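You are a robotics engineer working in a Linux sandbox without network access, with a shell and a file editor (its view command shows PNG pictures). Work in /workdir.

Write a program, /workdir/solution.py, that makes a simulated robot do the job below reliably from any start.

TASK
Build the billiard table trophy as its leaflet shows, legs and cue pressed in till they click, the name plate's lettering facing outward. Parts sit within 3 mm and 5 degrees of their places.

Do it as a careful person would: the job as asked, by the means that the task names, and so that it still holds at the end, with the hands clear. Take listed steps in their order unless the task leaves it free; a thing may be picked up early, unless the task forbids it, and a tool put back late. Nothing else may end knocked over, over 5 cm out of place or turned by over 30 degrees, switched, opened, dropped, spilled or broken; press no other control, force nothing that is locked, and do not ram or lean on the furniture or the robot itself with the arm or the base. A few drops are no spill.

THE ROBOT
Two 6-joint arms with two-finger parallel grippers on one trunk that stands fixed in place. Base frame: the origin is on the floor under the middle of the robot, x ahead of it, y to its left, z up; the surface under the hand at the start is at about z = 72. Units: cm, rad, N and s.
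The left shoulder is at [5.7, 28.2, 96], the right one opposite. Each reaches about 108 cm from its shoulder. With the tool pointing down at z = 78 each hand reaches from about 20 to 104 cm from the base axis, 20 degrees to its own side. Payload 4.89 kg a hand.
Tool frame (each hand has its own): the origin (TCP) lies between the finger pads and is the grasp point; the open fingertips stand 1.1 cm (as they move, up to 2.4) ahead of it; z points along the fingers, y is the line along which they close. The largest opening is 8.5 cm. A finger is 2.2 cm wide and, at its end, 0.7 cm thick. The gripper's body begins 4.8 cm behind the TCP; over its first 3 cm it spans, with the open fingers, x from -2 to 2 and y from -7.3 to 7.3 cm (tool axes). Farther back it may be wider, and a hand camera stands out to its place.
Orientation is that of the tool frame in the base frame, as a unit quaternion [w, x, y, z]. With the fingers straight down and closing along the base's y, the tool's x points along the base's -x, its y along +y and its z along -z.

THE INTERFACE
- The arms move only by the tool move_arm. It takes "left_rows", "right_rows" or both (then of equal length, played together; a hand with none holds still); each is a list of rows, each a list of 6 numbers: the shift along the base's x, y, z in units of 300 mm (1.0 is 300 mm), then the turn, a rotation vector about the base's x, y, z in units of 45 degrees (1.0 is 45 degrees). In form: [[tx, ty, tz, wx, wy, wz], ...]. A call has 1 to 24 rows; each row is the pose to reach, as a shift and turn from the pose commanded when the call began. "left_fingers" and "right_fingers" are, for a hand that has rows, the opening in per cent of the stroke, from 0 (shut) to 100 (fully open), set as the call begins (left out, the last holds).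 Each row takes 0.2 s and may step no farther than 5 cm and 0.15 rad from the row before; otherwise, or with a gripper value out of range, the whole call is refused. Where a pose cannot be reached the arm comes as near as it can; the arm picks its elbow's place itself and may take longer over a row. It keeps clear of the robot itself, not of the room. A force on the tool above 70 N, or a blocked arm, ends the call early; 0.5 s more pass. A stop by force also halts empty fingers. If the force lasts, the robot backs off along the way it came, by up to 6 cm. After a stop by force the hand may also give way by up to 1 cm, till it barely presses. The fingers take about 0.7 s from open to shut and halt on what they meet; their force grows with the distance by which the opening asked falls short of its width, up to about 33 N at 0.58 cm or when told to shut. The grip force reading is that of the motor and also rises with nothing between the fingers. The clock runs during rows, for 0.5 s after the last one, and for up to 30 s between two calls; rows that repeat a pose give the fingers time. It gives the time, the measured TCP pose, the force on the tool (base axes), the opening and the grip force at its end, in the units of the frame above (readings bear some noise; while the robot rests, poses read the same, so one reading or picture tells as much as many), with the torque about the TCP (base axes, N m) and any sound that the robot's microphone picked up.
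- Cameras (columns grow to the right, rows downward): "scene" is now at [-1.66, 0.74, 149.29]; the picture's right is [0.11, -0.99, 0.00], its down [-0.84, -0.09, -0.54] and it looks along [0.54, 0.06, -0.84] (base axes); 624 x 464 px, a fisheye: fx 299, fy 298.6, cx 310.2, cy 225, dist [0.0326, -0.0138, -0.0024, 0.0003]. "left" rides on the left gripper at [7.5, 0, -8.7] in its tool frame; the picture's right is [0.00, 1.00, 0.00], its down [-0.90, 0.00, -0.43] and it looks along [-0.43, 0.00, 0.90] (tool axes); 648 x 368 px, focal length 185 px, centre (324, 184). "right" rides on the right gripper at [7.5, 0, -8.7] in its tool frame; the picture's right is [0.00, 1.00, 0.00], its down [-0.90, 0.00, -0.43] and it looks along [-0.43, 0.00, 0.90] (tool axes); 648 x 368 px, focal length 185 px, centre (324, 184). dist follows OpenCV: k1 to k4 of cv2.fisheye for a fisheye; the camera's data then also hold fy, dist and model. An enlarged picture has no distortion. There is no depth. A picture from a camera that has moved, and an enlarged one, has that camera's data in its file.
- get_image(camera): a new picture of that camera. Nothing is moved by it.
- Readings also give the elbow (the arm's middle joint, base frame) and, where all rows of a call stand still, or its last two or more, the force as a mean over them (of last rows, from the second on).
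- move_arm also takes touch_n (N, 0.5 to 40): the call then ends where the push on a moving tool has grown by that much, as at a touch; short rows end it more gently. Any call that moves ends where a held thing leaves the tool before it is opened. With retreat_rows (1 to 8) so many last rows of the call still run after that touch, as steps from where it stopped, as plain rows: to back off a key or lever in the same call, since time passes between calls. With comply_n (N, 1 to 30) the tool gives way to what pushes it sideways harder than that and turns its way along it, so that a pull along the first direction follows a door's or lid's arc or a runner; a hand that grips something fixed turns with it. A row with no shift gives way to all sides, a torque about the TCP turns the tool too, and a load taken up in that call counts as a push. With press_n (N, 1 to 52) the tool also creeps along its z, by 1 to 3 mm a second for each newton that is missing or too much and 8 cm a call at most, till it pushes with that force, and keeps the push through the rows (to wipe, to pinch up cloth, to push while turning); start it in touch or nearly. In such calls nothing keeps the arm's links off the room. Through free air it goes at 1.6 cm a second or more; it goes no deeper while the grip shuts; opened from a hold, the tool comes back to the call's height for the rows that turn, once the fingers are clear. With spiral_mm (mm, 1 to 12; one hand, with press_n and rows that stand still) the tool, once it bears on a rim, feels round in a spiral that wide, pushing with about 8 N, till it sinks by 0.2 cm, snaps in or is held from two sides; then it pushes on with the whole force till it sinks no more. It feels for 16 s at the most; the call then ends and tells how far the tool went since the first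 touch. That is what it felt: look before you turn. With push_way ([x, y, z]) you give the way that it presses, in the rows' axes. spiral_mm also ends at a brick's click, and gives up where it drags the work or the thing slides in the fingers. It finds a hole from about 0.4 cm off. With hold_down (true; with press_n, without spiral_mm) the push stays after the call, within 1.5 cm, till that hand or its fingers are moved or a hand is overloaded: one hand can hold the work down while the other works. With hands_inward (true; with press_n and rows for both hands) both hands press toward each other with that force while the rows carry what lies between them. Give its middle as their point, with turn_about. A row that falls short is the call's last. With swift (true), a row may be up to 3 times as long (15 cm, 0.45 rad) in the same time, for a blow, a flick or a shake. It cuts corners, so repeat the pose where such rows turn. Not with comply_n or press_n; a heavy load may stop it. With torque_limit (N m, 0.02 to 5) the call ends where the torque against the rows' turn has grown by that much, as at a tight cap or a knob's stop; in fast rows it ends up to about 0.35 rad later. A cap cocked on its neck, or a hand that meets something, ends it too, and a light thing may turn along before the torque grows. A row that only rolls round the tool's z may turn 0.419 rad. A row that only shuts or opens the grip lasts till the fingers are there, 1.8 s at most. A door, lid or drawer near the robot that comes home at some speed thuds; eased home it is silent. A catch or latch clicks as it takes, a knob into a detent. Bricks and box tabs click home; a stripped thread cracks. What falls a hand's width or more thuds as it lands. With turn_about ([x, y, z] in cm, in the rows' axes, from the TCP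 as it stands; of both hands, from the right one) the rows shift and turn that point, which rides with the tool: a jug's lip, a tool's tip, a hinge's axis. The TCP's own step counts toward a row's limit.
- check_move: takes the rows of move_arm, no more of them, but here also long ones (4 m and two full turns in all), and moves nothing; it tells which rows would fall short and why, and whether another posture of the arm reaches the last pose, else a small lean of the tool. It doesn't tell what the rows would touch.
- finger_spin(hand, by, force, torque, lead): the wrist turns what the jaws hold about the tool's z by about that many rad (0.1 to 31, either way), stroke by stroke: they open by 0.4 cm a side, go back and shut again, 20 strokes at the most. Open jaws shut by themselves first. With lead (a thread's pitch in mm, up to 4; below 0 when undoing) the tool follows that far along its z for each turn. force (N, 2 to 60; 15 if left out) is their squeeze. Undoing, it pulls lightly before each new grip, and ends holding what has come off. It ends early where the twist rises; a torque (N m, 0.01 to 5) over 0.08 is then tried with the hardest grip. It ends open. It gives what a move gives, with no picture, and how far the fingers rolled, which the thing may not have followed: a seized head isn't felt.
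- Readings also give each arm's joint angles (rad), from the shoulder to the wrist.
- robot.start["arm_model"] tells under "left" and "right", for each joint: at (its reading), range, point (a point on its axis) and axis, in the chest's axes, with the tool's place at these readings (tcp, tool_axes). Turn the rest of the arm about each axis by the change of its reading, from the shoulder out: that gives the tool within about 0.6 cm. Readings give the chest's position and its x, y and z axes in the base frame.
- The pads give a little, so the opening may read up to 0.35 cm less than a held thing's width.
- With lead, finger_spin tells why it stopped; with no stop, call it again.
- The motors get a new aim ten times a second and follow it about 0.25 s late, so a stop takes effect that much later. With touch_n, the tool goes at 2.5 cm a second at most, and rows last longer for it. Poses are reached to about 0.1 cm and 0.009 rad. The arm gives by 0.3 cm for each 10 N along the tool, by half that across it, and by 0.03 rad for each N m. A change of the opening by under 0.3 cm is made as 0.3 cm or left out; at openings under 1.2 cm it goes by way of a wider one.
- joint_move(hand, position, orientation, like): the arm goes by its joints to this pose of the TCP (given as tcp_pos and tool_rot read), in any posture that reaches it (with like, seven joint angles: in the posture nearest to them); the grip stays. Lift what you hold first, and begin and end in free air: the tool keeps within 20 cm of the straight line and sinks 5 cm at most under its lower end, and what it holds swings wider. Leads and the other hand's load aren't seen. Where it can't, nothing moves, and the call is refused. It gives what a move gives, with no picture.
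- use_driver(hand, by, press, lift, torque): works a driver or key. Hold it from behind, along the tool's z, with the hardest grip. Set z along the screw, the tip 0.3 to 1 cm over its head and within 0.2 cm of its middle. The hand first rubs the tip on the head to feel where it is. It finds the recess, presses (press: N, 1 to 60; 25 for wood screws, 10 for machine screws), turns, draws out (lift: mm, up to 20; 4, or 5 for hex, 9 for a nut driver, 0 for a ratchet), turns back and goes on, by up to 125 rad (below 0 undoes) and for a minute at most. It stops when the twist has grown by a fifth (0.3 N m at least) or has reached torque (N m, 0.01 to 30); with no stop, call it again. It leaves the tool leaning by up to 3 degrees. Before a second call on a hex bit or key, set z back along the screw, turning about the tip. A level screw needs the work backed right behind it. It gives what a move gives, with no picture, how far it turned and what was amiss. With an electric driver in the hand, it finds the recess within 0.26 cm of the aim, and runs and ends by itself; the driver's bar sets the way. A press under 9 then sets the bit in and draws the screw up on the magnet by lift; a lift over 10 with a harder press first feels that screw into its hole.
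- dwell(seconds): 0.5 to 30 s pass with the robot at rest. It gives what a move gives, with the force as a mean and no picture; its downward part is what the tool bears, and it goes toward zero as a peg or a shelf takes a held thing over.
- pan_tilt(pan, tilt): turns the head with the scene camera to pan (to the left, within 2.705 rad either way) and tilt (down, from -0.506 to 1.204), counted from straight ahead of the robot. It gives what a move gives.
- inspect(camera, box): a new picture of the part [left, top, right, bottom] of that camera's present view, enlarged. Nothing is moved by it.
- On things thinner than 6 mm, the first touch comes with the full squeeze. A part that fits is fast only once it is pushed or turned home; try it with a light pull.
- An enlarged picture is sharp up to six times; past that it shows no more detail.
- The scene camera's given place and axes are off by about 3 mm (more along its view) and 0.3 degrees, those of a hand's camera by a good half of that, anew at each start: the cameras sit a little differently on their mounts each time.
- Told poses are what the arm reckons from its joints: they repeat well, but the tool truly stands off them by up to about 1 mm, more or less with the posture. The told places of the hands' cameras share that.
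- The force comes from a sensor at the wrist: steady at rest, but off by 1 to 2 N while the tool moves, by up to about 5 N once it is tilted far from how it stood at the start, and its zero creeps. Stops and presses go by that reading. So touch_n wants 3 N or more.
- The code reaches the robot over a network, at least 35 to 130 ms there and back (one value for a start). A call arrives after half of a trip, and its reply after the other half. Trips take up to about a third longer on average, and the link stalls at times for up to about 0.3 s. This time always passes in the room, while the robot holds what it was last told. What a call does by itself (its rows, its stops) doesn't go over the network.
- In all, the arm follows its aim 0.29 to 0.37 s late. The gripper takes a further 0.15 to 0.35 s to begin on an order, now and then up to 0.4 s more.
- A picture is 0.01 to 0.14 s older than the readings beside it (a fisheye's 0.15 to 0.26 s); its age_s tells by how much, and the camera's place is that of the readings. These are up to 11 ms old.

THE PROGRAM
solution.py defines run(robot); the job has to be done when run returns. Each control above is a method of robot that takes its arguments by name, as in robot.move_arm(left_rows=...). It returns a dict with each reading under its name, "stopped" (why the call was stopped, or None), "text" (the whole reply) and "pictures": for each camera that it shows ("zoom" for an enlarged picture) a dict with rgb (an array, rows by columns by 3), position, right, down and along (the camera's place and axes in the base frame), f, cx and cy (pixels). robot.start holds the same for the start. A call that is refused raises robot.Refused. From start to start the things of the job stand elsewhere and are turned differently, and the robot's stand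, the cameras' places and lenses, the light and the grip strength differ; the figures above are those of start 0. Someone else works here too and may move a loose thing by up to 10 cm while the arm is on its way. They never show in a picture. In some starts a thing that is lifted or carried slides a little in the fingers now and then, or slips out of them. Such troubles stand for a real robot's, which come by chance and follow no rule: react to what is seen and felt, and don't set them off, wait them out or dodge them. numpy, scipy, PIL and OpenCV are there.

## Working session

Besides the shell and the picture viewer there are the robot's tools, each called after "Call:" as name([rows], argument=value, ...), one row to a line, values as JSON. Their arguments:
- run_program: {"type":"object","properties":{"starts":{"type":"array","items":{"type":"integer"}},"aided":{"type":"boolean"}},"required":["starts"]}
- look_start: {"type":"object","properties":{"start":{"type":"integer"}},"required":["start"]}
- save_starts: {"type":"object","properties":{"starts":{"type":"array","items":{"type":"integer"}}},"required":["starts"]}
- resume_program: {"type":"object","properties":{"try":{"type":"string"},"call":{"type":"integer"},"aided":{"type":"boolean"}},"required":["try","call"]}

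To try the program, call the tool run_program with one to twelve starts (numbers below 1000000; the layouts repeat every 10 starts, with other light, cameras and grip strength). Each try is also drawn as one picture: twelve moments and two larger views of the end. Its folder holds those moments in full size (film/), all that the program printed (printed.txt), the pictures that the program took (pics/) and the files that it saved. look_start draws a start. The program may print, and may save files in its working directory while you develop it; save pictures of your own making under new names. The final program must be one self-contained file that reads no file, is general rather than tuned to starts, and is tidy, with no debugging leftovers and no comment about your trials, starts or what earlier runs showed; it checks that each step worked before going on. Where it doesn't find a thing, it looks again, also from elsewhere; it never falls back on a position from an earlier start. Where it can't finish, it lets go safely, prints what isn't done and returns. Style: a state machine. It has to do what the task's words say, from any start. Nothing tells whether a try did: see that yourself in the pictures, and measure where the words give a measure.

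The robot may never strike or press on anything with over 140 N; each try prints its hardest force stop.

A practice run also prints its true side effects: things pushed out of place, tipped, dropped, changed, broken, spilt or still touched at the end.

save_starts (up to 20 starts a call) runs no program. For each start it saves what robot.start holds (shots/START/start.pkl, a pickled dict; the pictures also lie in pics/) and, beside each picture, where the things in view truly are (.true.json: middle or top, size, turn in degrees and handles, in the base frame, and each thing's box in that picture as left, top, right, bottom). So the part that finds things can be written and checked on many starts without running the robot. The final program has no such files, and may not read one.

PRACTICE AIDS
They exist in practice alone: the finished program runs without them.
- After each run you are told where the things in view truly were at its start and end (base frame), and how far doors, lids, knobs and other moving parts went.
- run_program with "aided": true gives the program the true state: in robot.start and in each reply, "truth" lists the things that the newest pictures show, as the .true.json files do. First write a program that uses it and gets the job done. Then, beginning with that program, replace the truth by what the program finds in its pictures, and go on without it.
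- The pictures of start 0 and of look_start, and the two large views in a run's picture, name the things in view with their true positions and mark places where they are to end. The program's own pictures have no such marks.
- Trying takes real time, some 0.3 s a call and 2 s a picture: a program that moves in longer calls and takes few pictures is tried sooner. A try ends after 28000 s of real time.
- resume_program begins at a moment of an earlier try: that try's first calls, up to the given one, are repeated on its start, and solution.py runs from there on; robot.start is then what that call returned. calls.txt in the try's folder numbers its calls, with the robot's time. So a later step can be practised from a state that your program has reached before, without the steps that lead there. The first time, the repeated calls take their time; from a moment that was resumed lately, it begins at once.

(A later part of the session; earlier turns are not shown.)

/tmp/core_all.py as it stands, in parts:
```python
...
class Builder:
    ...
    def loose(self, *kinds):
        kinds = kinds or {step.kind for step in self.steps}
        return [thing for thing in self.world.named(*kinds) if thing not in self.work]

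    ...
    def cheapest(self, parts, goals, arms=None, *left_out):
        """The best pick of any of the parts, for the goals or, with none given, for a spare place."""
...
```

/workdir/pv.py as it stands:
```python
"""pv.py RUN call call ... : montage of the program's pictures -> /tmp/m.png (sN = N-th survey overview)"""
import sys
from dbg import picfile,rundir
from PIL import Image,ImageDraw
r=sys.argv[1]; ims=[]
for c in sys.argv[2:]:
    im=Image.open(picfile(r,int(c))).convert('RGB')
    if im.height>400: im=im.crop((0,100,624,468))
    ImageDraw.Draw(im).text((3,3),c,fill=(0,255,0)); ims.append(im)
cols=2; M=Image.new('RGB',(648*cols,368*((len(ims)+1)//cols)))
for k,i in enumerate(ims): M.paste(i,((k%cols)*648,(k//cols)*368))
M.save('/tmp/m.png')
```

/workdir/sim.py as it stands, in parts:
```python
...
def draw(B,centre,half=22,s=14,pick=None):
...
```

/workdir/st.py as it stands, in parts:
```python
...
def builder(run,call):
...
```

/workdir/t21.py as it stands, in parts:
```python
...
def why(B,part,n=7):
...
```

View /tmp/m.png

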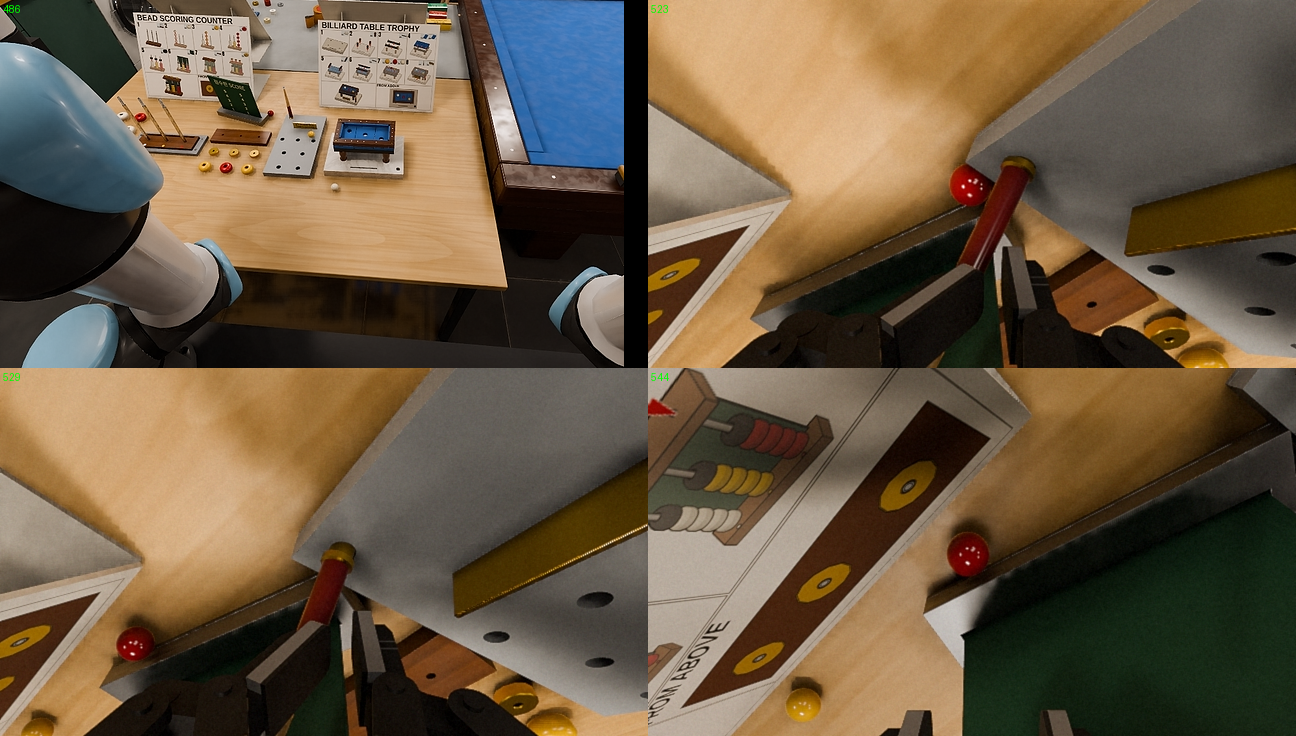

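```bash
cd /workdir; awk '/CHOOSE right slate/{f=1} f' runs/020_start13/log.txt | grep -v "work q\|aligned\|gauged\|insert\|held 0\|doubt" | cut -c1-170 | head -64; sed -n 1,14p runs/020_start13/log.txt | grep -v "doubt\|drift" | cut -c1-700
```

```text
380 600.0 == CHOOSE right slate
380 600.0   pick left end slate (91.71 9.76 74.85 | 180.0 -20.0 -29.8) cost -0.81
380 600.0 !! the end slate has to be moved first
380 600.0 == APPROACH 
385 615.5   near end slate (85.32 12.62 71.91 | -0.1 0.0 -91.0) merit 0.00 moved [0. 0. 0.] free 0.00 [0. 0. 0.]
385 615.5 !! not where it was
385 615.5 == SEARCH 
396 622.3   gone plate (79.94 24.93 72.43 | 0.2 0.1 -90.0) 0.13
396 622.3   found end slate (85.36 12.63 71.99 | 0.0 0.0 -91.1) 0.88
396 622.3 == CHOOSE right slate
396 622.3   pick left end slate (91.75 9.77 74.94 | 180.0 -20.0 -29.8) cost -0.76
396 622.3 !! the end slate has to be moved first
396 622.3 == APPROACH 
400 636.1   near end slate (85.36 12.63 71.99 | 0.0 0.0 -91.1) merit 0.00 moved [0. 0. 0.] free 0.00 [0. 0. 0.]
400 636.1 !! not where it was
400 636.1 == SEARCH 
411 643.0   found end slate (85.37 12.62 71.97 | -0.0 0.0 -91.1) 0.89
411 643.0 == CHOOSE right slate
411 643.0   pick left end slate (91.77 9.76 74.92 | 180.0 -20.0 -29.8) cost -0.79
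411 643.0 !! the end slate has to be moved first
411 643.0 == APPROACH 
415 656.9   near end slate (85.37 12.62 71.97 | -0.0 0.0 -91.1) merit 0.00 moved [0. 0. 0.] free 0.00 [0. 0. 0.]
415 656.9 !! not where it was
415 656.9 == SEARCH 
426 663.8   found end slate (85.34 12.62 71.97 | -0.0 -0.0 -91.1) 0.89
426 663.8 == CHOOSE right slate
426 663.8   pick left end slate (91.73 9.76 74.92 | 180.0 -20.0 -29.8) cost -0.77
426 663.8 !! the end slate has to be moved first
426 663.8 == APPROACH 
430 677.3   near end slate (85.34 12.62 71.97 | -0.0 -0.0 -91.1) merit 0.00 moved [0. 0. 0.] free 0.00 [0. 0. 0.]
430 677.3 !! not where it was
430 677.3 == SEARCH 
441 684.2   found end slate (85.36 12.66 71.98 | -0.0 0.0 -91.0) 0.89
441 684.2 == CHOOSE right slate
441 684.2   pick left end slate (91.75 9.80 74.93 | 180.0 20.0 150.2) cost -0.77
441 684.2 !! the end slate has to be moved first
441 684.2 == APPROACH 
444 693.1   near end slate (85.31 12.61 71.97 | -0.2 0.1 -91.1) merit 0.91 moved [-0.05 -0.05 -0.01] free 0.89 [-0.    0.01  0.05]
444 693.1   pick (91.71 9.75 74.91 | 180.0 20.0 150.2) cost -1.05 open 0.00 [-2.86  1.64  0.  ]
444 693.1 == NUDGE 
451 711.2   nudge force [-0.1, 0.2, -0.2]
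451 711.2   nudged [-2.82  1.62 -0.  ] -0.05 [-0.1, 0.2, -0.2]
452 714.4 == SEARCH 
462 716.6   gone white ball (90.94 13.79 73.10 | -0.0 -0.0 -0.9) 0.01
462 716.6   gone red ball (86.00 11.56 73.97 | 0.0 0.0 1.1) 0.00
462 716.6   found end slate (83.14 13.53 71.99 | -0.2 -0.0 -95.1) 0.76
462 716.6   found white ball (88.32 14.32 74.00 | -0.0 0.0 0.0) 0.91
462 716.6   found red ball (83.98 12.41 74.00 | 0.0 0.0 0.7) 0.96
462 716.6   found plate (80.17 25.08 72.39 | 0.8 -0.1 -90.1) 0.80
462 716.6 == CHOOSE right slate
462 716.6 == CHOOSE right slate
462 716.6   pick left end slate (86.88 8.41 74.69 | 180.0 0.0 -60.2) cost -0.08
462 716.6 !! the end slate has to be moved first
462 716.6 == APPROACH 
465 730.6   near end slate (83.07 13.51 71.97 | -0.2 0.1 -95.1) merit 0.66 moved [-0.07 -0.02 -0.01] free 0.66 [0.   0.   0.02]
465 730.6   pick (86.81 8.39 74.67 | 180.0 0.0 -60.2) cost -0.09 open 0.00 [-1.14  2.    0.  ]
465 730.6 == NUDGE 
469 743.8   nudge force [-1.2, -0.5, -0.2]
469 743.8   nudged [-1.1  2.  -0. ] -0.01 [-1.2, -0.5, -0.2]
470 746.9 == SEARCH 
480 751.5   gone white ball (88.28 14.28 74.00 | -0.0 0.0 0.1) 0.03
480 751.5   gone red ball (83.98 12.41 74.00 | 0.0 0.0 0.7) 0.05
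480 751.5   found end slate (82.83 14.56 71.99 | -0.2 -0.1 -87.0) 0.74
480 751.5   found white ball (87.78 15.89 74.00 | 0.0 0.0 0.1) 0.94
  0   0.0 == SURVEY 
 11  10.7    plh(68 4 73)89 hor(73 26 73)91 let(101 0 85)59 let(102 72 85)54 scd(83 48 80)42 bar(76 48 73)93 abs(70 71 81)46 ene(83 -6 72)98 mie(85 4 72)98 ene(85 12 72)77 bem(45 -9 74)90 bem(64 -20 74)89 lol(71 -20 73)87 lol(76 -20 73)84 shl(85 -27 73)89 shl(84 -17 73)86 red(61 48 73)86 nut(68 41 72)85 nut(68 55 73)83 nut(68 48 73)83 yed(61 55 73)81 yed(61 41 73)80 leg(54 21 73)78 leg(56 12 73)75 leg(56 6 73)68 leg(89 -0 73)68 whl(91 14 73)85 rel(86 11 74)83 yel(79 37 73)96 cue(85 31 80)63 ple(80 25 74)82
 11  10.7 == CALIBRATE 
 19  57.1   camera left (-0.12 0.01 -0.12 | 0.0 -0.0 -0.1) (68.23 4.77 71.97 | 0.1 0.0 -89.8) [1.   1.   0.92 0.98]
 28  78.7   camera right (-0.09 -0.01 -0.14 | -0.0 0.1 -0.0) (68.23 4.68 72.03 | 0.0 0.2 -90.2) [0.99 0.99 0.9  1.  ]
 28  78.7 == CHOOSE rear left leg
 28  78.7   pick left leg (55.10 19.13 74.73 | 180.0 -45.0 97.7) cost 0.54
 28  78.7 == APPROACH 
 32  89.3   near leg (54.36 24.34 73.04 | -0.0 89.0 -82.2) merit 0.82 moved [-0.03  0.04 -0.05] free 0.82 [-0.    0.   -0.01]
 32  89.3   pick (55.07 19.16 74.69 | 180.0 -45.0 97.8) cost 0.54 open 3.17 None
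 32  89.3 == GRASP 
 37  96.8   there 0.78 1.00 [-0.05 -0.01  0.  ]
```

```bash
cd /workdir; awk '/CHOOSE front right leg/{f=1} f' runs/020_start14/log.txt | grep -v "work q\|aligned\|gauged\|insert\|held 0\|doubt" | cut -c1-170 | head -48; sed -n 1,14p runs/020_start14/log.txt | grep -v "doubt\|drift" | cut -c1-700
```

```text
147 260.8 == CHOOSE front right leg
147 260.8   pick left leg (93.32 26.30 74.76 | -171.0 -52.0 52.8) cost 8.75
147 260.8 !! the leg has to be moved first
147 260.8 == APPROACH 
150 269.1   near leg (93.35 25.28 73.10 | -0.6 89.1 61.4) merit 0.80 moved [1.19 0.81 0.03] free 0.80 [-0.   -0.    0.01]
150 269.1   pick (95.39 29.12 74.67 | -180.0 0.0 -118.1) cost 5.30 open 3.17 None
150 269.1 == GRASP 
150 269.1   route 3 top 88.17 lack 0.84 (95.39 29.12 79.17 | -180.0 0.0 -118.1)
155 284.5   there 0.00 0.92 [-0.2   0.14 -0.03]
155 284.5   short (-0.05 -0.02 0.04 | 0.1 0.1 -0.3)
156 287.0 !! no grip
156 287.0 == APPROACH 
156 287.0   route 2 top 86.67 lack 0.82 (94.40 29.26 86.67 | -180.0 0.0 -118.1)
159 289.0   near leg (92.92 25.31 73.10 | -0.6 89.1 59.8) merit 0.00 moved [-0.35 -0.01  0.  ] free 0.00 [ 0.1  -0.05 -0.1 ]
159 289.0 !! not where it was
159 289.0 == SEARCH 
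169 293.3   found leg (100.78 30.68 73.17 | -0.9 89.1 -40.5) 0.78
169 293.3 == CHOOSE front right leg
169 293.3   pick left leg (102.58 25.38 75.06 | 180.0 20.0 135.0) cost -0.66
169 293.3 !! the leg has to be moved first
169 293.3 == APPROACH 
172 302.0   near leg (100.78 30.67 73.19 | -1.1 89.3 -40.7) merit 0.82 moved [0.01 0.   0.01] free 0.83 [-0.01  0.01  0.02]
172 302.0   pick (102.58 25.38 75.06 | 180.0 20.0 135.0) cost -0.66 open 0.00 [0.  2.3 0. ]
172 302.0 == NUDGE 
179 316.8   nudge force [0.7, 0.0, -1.1]
179 316.8   nudged [-0.    2.28  0.  ] 0.04 [0.7, 0.0, -1.1]
180 319.9 == SEARCH 
190 323.3   found leg (101.17 31.98 73.16 | 0.1 89.1 -32.5) 0.71
190 323.3 == CHOOSE front right leg
190 323.3 == CHOOSE front right leg
190 323.3 !! no free grip
190 323.3 == SEARCH 
200 334.5   found leg (101.24 31.97 73.21 | 0.8 89.1 -31.8) 0.71
200 334.5 == CHOOSE front right leg
200 334.5 == CHOOSE front right leg
200 334.5 !! no free grip
200 334.5 == SEARCH 
210 345.8   found leg (101.25 31.96 73.20 | -0.0 89.0 -32.6) 0.72
210 345.8 == CHOOSE front right leg
210 345.8 == CHOOSE front right leg
210 345.8 !! no free grip
210 345.8 == SEARCH 
220 357.3   found leg (101.22 32.00 73.19 | 0.0 89.0 -32.6) 0.70
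220 357.3 == CHOOSE front right leg
220 357.3 == CHOOSE front right leg
220 357.3 !! no free grip
220 357.3 == SEARCH 
230 367.4   found leg (101.21 31.99 73.19 | 0.1 89.1 -32.6) 0.72
  0   0.0 == SURVEY 
 11  11.3    plh(73 -0 73)82 hor(77 24 73)85 let(105 -1 85)48 let(105 66 85)37 scd(87 44 80)43 bar(79 43 73)94 abs(74 66 81)43 mie(89 -3 72)97 ene(89 9 72)94 ene(89 -12 72)92 bem(65 -24 74)84 bem(71 -25 74)83 lol(48 -14 73)85 lol(80 -26 73)68 shl(54 -27 73)88 shl(87 -28 73)72 yed(65 50 73)90 nut(72 43 72)87 nut(72 50 73)86 yed(65 36 73)81 red(65 43 73)75 leg(55 24 73)73 leg(53 4 73)73 leg(51 13 73)69 leg(93 27 73)41 whl(62 18 73)67 rel(92 18 73)90 yel(90 3 73)90 cue(89 29 80)56 ple(84 22 74)72
 11  11.3 == CALIBRATE 
 19  59.0   camera left (-0.00 0.14 0.02 | 0.2 -0.1 -0.0) (74.29 -0.32 71.98 | -0.0 0.0 -88.6) [0.99 0.99 0.93 0.99]
 28  81.2   camera right (0.26 -0.16 0.27 | -0.0 0.1 -0.1) (74.22 -0.26 72.05 | -0.0 0.1 -88.7) [0.99 0.99 0.87 1.  ]
 28  81.2 == CHOOSE rear left leg
 28  81.2   pick left leg (55.52 25.61 74.72 | -180.0 -45.0 -90.5) cost 0.44
 28  81.2 == APPROACH 
 32  91.8   near leg (55.58 20.47 73.12 | -0.1 89.1 90.2) merit 0.79 moved [0.06 0.07 0.05] free 0.79 [-0.  0.  0.]
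 32  91.8   pick (55.55 25.69 74.77 | 180.0 -45.0 -89.7) cost 0.44 open 3.17 None
 32  91.8 == GRASP 
 39 101.7   there 0.77 1.00 [-0.    0.01 -0.02]
```

```bash
cd /workdir; cat > t25.py <<'EOF'
from t21 import *
B=builder('020_start14',190); p=B.loose('leg')[0]; why(B,p,6); ims=[draw(B,(95,30),20,16)]
B=builder('020_start13',380); p=B.loose('end slate')[0]; why(B,p,3); ims.append(draw(B,(85,15),20,16))
for k in ('white ball','red ball'): why(B,B.loose(k)[0],3); print(B.cheapest(B.loose(k),None) is not None)
cv2.imwrite('/tmp/m.png',np.hstack(ims))
EOF
python3 t25.py; cp /tmp/m.png /tmp/m2.png; python3 pv.py 020_start14 150 155 172 159
```

```text
(101.17 31.98 73.16 | 0.1 89.1 -32.5) covered False [('holder', [77.9, 23.7])]
-0.64 left (103.22 30.27 75.22 | -171.0 -30.0 -32.6) 2.27 76.0 2.61 {'score board': -0.64}
-0.64 left (103.22 30.27 75.22 | 171.0 30.0 147.4) 2.27 76.0 0.54 {'score board': -0.64}
-0.98 left (104.03 29.76 75.22 | -171.0 -30.0 -32.6) 2.27 76.9 2.61 {'score board': -0.98}
-0.98 left (104.03 29.76 75.22 | 171.0 30.0 147.4) 2.27 76.9 0.53 {'score board': -0.98}
-1.36 left (103.53 30.47 74.96 | 180.0 -30.0 -32.6) 2.27 77.5 2.55 {'score board': -1.36}
-1.36 left (103.53 30.47 74.96 | -180.0 30.0 147.4) 2.27 77.5 0.6 {'score board': -1.36}
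(85.32 12.62 71.91 | -0.1 0.0 -91.0) covered True [('holder', [73.3, 26.4]), ('leaflet', [94.2, 0.8]), ('white ball', [91.3, 14.5]), ('red ball', [86.0, 11.6]), ('plate', [79.9, 24.9])]
0.23 left (85.32 12.62 74.04 | 180.0 0.0 179.0) 5.96 73.8 0.18 {'bench': 0.23}
0.23 left (86.82 12.59 74.04 | 180.0 0.0 179.0) 5.96 75.3 0.17 {'bench': 0.23}
0.22 left (85.53 12.61 74.22 | 180.0 -12.0 179.0) 5.96 79.2 0.16 {'bench': 0.22}
(91.28 14.47 73.11 | -0.0 -0.0 -0.0) covered False [('holder', [73.3, 26.4]), ('leaflet', [94.2, 0.8]), ('end slate', [85.3, 12.6]), ('red ball', [86.0, 11.6])]
0.19 left (91.25 13.93 75.21 | 168.0 12.0 -150.0) 2.2 80.6 0.8 {'end slate': 0.19, 'bench': 0.3}
0.19 left (91.25 13.93 75.21 | -168.0 -12.0 30.0) 2.2 80.6 2.35 {'end slate': 0.19, 'bench': 0.3}
0.19 left (90.99 14.92 75.21 | -168.0 12.0 180.0) 2.2 72.2 0.11 {'end slate': 0.19}
True
(85.98 11.60 73.97 | 0.0 0.0 0.0) covered False [('holder', [73.3, 26.4]), ('leaflet', [94.2, 0.8]), ('end slate', [85.3, 12.6]), ('white ball', [91.3, 14.5]), ('plate', [79.9, 24.9])]
0.65 left (86.37 11.50 75.85 | -180.0 0.0 165.0) 2.2 75.4 0.06 {}
0.65 left (86.38 11.60 75.85 | 180.0 0.0 180.0) 2.2 75.4 0.21 {}
0.65 left (86.37 11.71 75.85 | -180.0 0.0 -165.0) 2.2 75.3 0.47 {}
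True
```

View /tmp/m2.png

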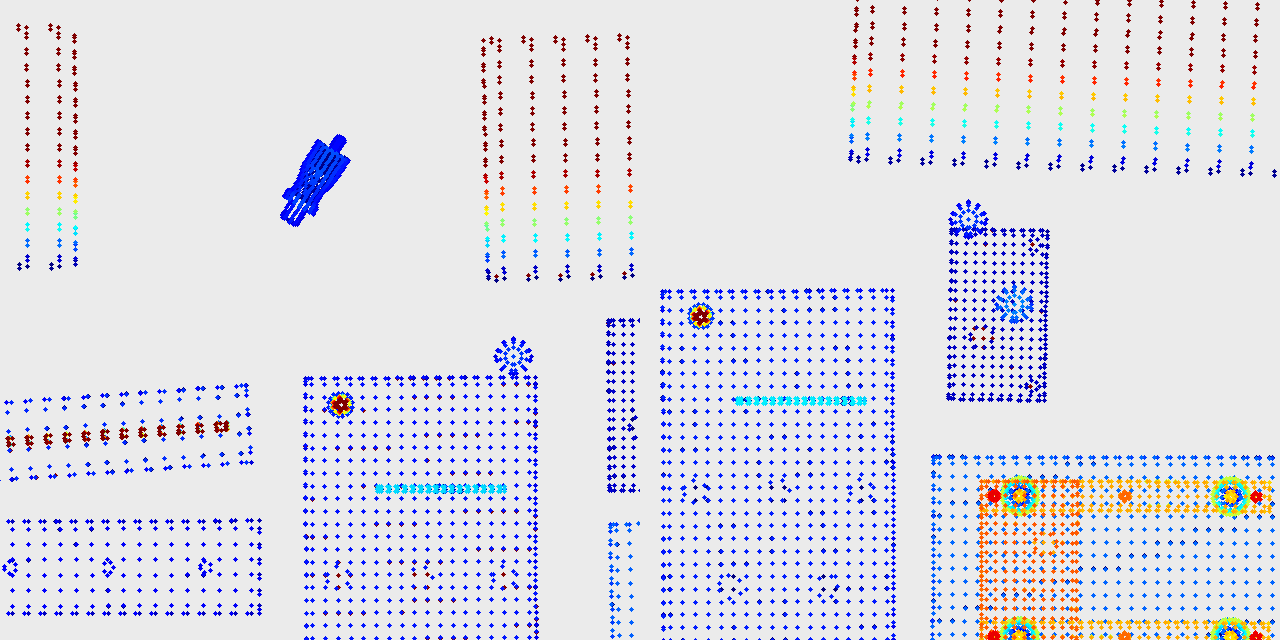

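View /tmp/m.png

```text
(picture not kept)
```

```bash
cd /workdir
awk '/CHOOSE name plate/{f=1} f' runs/020_start15/log.txt | grep -v "work q\|review\|doubt" | cut -c1-170 | head -90
```

```text
575 912.4 == CHOOSE name plate
575 912.4   pick left plate (91.41 32.64 75.58 | -179.6 12.0 -175.2) cost 3.18
575 912.4 == APPROACH 
578 916.5   near plate (91.34 32.87 72.30 | -0.0 -0.1 -85.3) merit 0.80 moved [ 0.01  0.25 -0.05] free 0.80 [-0.01 -0.   -0.  ]
578 916.5   lettering (2.5, 3.5) 0.20
578 916.5   pick (91.42 32.89 75.54 | -179.9 12.0 -175.3) cost 3.18 open 8.53 None
578 916.5 == GRASP 
585 926.1   there 0.81 0.58 [-0.   -0.    0.04]
586 928.2   down (-0.04 0.03 -0.06 | 0.0 0.1 -0.0) width 8.00 8.00 30.50 [-0.1, -0.5, 0.1]
587 930.4 == CARRY 
588 930.4   held 0 [0.92 0.92 0.92] (-0.03 0.05 -0.06 | 0.2 -1.2 0.3)
588 930.4   place (72.75 10.51 76.50 | 179.8 10.5 -175.8) drop 0 cost 0.08
590 940.5 == ALIGN 
591 940.5   held 0 [0.92 0.92 0.92] (0.03 -0.03 -0.00 | -0.0 -0.1 0.0)
596 946.4   aligned [ 0.02 -0.    1.88  0.05  0.    1.88]
596 946.4 == INSERT 
597 949.6   insert 4.00 left 0.00 [0.05 0.02 0.   0.03 0.02 0.  ] [0.3, 0.5, 0.3]
598 949.6   held 2 [0.3 0.3 0.4] (0.03 0.01 0.39 | -0.5 9.8 0.2)
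599 949.6   wide [0.94 0.57 0.53 0.67 0.67 0.79 0.58 0.56 0.64] (0.76 -0.03 -0.04 | -4.0 56.1 -4.2)
600 949.6   held again 0.62 (0.76 0.01 -0.05 | -3.5 56.1 -3.6)
601 949.6   gauged [-2.76 -0.17  1.35 -2.66 -0.16  1.18]
602 951.9 == ALIGN 
603 951.9   held 1 [0.1  0.42 0.45] (0.69 0.07 -0.77 | -0.1 -0.1 -0.1)
604 951.9   wide [0.85 0.88 0.84 0.41 0.42 0.44 0.66 0.54 0.47] (-1.62 -0.04 2.01 | 0.2 35.9 -1.2)
605 951.9   held again 0.47 (-1.64 -0.02 1.98 | -0.7 34.7 -2.2)
606 951.9 !! it has slid in the fingers
606 951.9 == CARRY 
607 951.9   held 0 [0.49 0.5  0.45] (0.01 -0.03 -0.01 | 0.9 -0.0 0.5)
608 951.9   wide [0.7  0.43 0.   0.5  0.32 0.54 0.88 0.55 0.52] (-2.22 -0.00 -0.24 | 0.6 36.4 -1.8)
609 951.9   held again 0.87 (-2.37 -0.04 -0.06 | 1.4 36.8 -0.6)
609 951.9 !! cannot be put in as it is held
609 951.9 == SET_ASIDE 
609 951.9   route 3 top 80.25 lack 0.50 (56.86 10.69 78.44 | -180.0 0.0 -176.3)
613 964.0 == SEARCH 
623 965.6   found plate (56.06 10.68 72.03 | -90.0 0.1 -86.5) 0.90
623 965.6 == CHOOSE name plate
623 965.6   pick left plate (59.66 10.89 73.63 | 179.9 -38.0 -176.4) cost 1.18
623 965.6 == APPROACH 
626 969.9   near plate (56.08 10.65 71.99 | -90.0 0.1 -87.1) merit 0.81 moved [ 0.02 -0.04 -0.05] free 0.90 [-0.   -0.04  0.05]
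626 969.9   lettering (2.5, 3.5) 0.20
626 969.9 !! no free grip from here
626 969.9 == CHOOSE name plate
626 969.9 == CHOOSE name plate
626 969.9   pick left plate (59.71 10.71 73.66 | 175.9 -37.9 -174.4) cost 5.75
626 969.9 == APPROACH 
629 971.7   near plate (56.04 10.62 72.01 | -91.2 3.1 -86.7) merit 0.75 moved [-0.03  0.02 -0.07] free 0.73 [0.   0.04 0.01]
629 971.7   lettering (2.5, 3.5) 0.20
629 971.7   pick (59.68 10.74 73.59 | 176.1 -37.9 -174.3) cost 6.29 open 8.53 None
629 971.7 == GRASP 
636 981.4   there 0.79 1.00 [ 0.   -0.01  0.05]
637 983.4   down (0.43 -0.28 -0.88 | 0.5 -0.0 0.3) width 0.00 8.00 25.00 [3.3, -6.4, 16.3]
638 985.8   short (0.42 -0.27 -0.87 | 0.6 -0.0 0.3)
639 988.0 !! no grip
639 988.0 == APPROACH 
642 989.1   near plate (55.04 9.94 71.92 | -91.2 3.1 -73.8) merit 0.19 moved [-1.08 -0.26 -0.09] free 0.16 [ 0.09 -0.31 -0.02]
642 989.1 !! not where it was
642 989.1 == SEARCH 
652 992.1   found plate (57.78 14.28 71.98 | -90.0 0.0 106.7) 0.84
652 992.1 == CHOOSE name plate
652 992.1   pick left plate (54.14 13.19 73.58 | 180.0 -45.0 16.7) cost 0.72
652 992.1 == APPROACH 
656 1001.0   near plate (57.74 14.26 71.97 | -90.1 0.2 106.6) merit 0.75 moved [-0.03 -0.01 -0.01] free 0.78 [-0.01  0.02  0.01]
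656 1001.0   lettering (2.5, 3.5) 0.00
656 1001.0   lettering (0.3, 1.3) 0.19
656 1001.0 !! no free grip from here
656 1001.0 == CHOOSE name plate
656 1001.0 == CHOOSE name plate
656 1001.0   pick left plate (57.57 14.22 73.57 | -179.8 -38.0 -163.5) cost 1.12
656 1001.0 == APPROACH 
660 1010.5   near plate (54.13 13.22 71.96 | -89.8 -0.1 -73.4) merit 0.87 moved [ 0.01  0.03 -0.01] free 0.88 [ 0.   -0.01 -0.  ]
660 1010.5   lettering (2.5, 3.5) 0.20
660 1010.5   pick (57.58 14.25 73.56 | -179.9 -38.0 -163.5) cost 1.11 open 8.53 None
660 1010.5 == GRASP 
664 1016.6   there 0.79 1.00 [ 0.05 -0.01  0.1 ]
665 1018.9   down (0.02 -0.00 -0.14 | 0.1 -0.6 -0.2) width 8.00 8.00 30.40 [2.2, 2.1, 4.6]
666 1021.0 == CARRY 
667 1021.0   held 0 [0.84 0.84 0.84] (0.05 0.00 -0.07 | -0.9 0.4 -0.9)
667 1021.0   place (71.03 10.48 76.87 | 179.8 52.3 -177.6) drop 0 cost 0.62
668 1026.6 == ALIGN 
669 1026.6   held 0 [0.95 0.96 0.96] (0.10 0.00 -0.10 | 0.6 0.0 0.5)
675 1033.3   aligned [-0.04 -0.03  1.86 -0.07 -0.03  1.86]
675 1033.3 == INSERT 
676 1036.3   insert 4.00 left 0.03 [ 0.03 -0.03  0.03  0.   -0.03  0.03] [-1.5, 0.1, 1.6]
677 1036.3   held 0 [0.76 0.76 0.76] (-0.01 -0.01 -0.04 | 0.0 -0.0 -0.0)
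678 1036.3   gauged [ 0.02 -0.03  0.03  0.   -0.04  0.02]
678 1036.3 == RELEASE 
680 1040.4 == CHECK 
683 1041.6   placed (0.03 0.03 -0.01 | 0.7 -0.2 -0.7) merit 0.87 [ 0.07 -0.03 -0.02 -0.01 -0.03  0.  ]
683 1041.6   lettering (2.5, 3.5) 0.20
683 1041.6 == CHOOSE 
```

```bash
cd /workdir; sed -n 40,80p dbg.py; cat ov.py; python3 dbg.py 020_start15 list 597 600
```

```text
        a,b=map(int,sys.argv[3:5])
        print(' '.join(f"{i}:{x['call']}:{x['kind']}" for i,x in enumerate(R) if a<=x['call']<=b))
    else:
        ims=[]
        for a in sys.argv[2:]:
            call,kind,*k=a.split(':'); k=int(k[0]) if k else 0
            rec=[x for x in R if x['call']==int(call) and str(x['kind']).startswith(kind)][-1]
            v=views(r,rec)[k]; ims.append(overlay(C,v,[(shape(rec['kind']),rec['pose'],solids(rec['blockers']))],1))
        stack([ims[i:i+2] for i in range(0,len(ims),2)],'/tmp/m.png')
"""ov.py run:call:kind[:index[:view]] ... -> /tmp/m.png, and prints quality/seen/colour"""
from dbg import *
ims=[];cache={}
for a in sys.argv[1:]:
    run,call,kind,*k=a.split(':'); k=[int(x) for x in k]+[None,None]
    if run not in cache: cache[run]=records(run)
    recs=[x for x in cache[run] if x['call']==int(call) and str(x['kind']).startswith(kind)]
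    def q(rec):
        vs=views(run,rec); f=C.fit_shape(shape(rec['kind']),rec['pose'],vs,np.array(rec['sigma'])*0.02,solids(rec['blockers']),rec['frame']); return f
    rec=recs[k[0]] if k[0] is not None else max(recs,key=lambda r:q(r).quality)
    f=q(rec); v=views(run,rec)[k[1] or 0]; txt=''
    if rec['kind'] in C.SHAPES:
        sk,col=C.probes(rec['kind'],tuple(np.rint(3*C.unit(v.eye-C.carry(f.pose,shape(rec['kind']).middle))@f.pose[:3,:3])))[:2]
        P=C.carry(f.pose,sk); sh=v.shows(v.project(P))&~(solids(rec['blockers'])+v.blockers).hide(P+0.2*C.unit(v.eye-P),v.eye); m=v.match(P,col)
        txt='shown %.2f '%sh.mean()+' '.join('c%d:%d:%.2f'%(c,(sh&(col==c)).sum(),m[sh&(col==c)].mean()) for c in np.unique(col[sh]))
    print(a,'q %.2f seen %.2f'%(f.quality,f.seen),txt)
    ims.append(overlay(C,v,[(shape(rec['kind']),rec['pose'],solids(rec['blockers']))],1))
stack([ims[i:i+2] for i in range(0,len(ims),2)],'/tmp/m.png')
355:598:plate 356:598:plate 357:598:plate 358:599:plate 359:599:plate 360:599:plate 361:599:plate 362:599:plate 363:599:plate 364:599:plate 365:599:plate 366:599:plate 367:600:plate
```

```bash
cd /workdir; python3 ov.py 020_start15:591:plate:0 020_start15:598:plate:0 020_start15:599:plate:0 020_start15:603:plate:0
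```

```text
020_start15:591:plate:0 q 0.95 seen 0.80 shown 1.00 c4:64:0.97
020_start15:598:plate:0 q 0.52 seen 0.40 shown 0.64 c4:41:0.94
020_start15:599:plate:0 q 0.97 seen 0.65 shown 1.00 c4:64:0.97
020_start15:603:plate:0 q 0.25 seen 0.91 shown 1.00 c4:64:0.69
```

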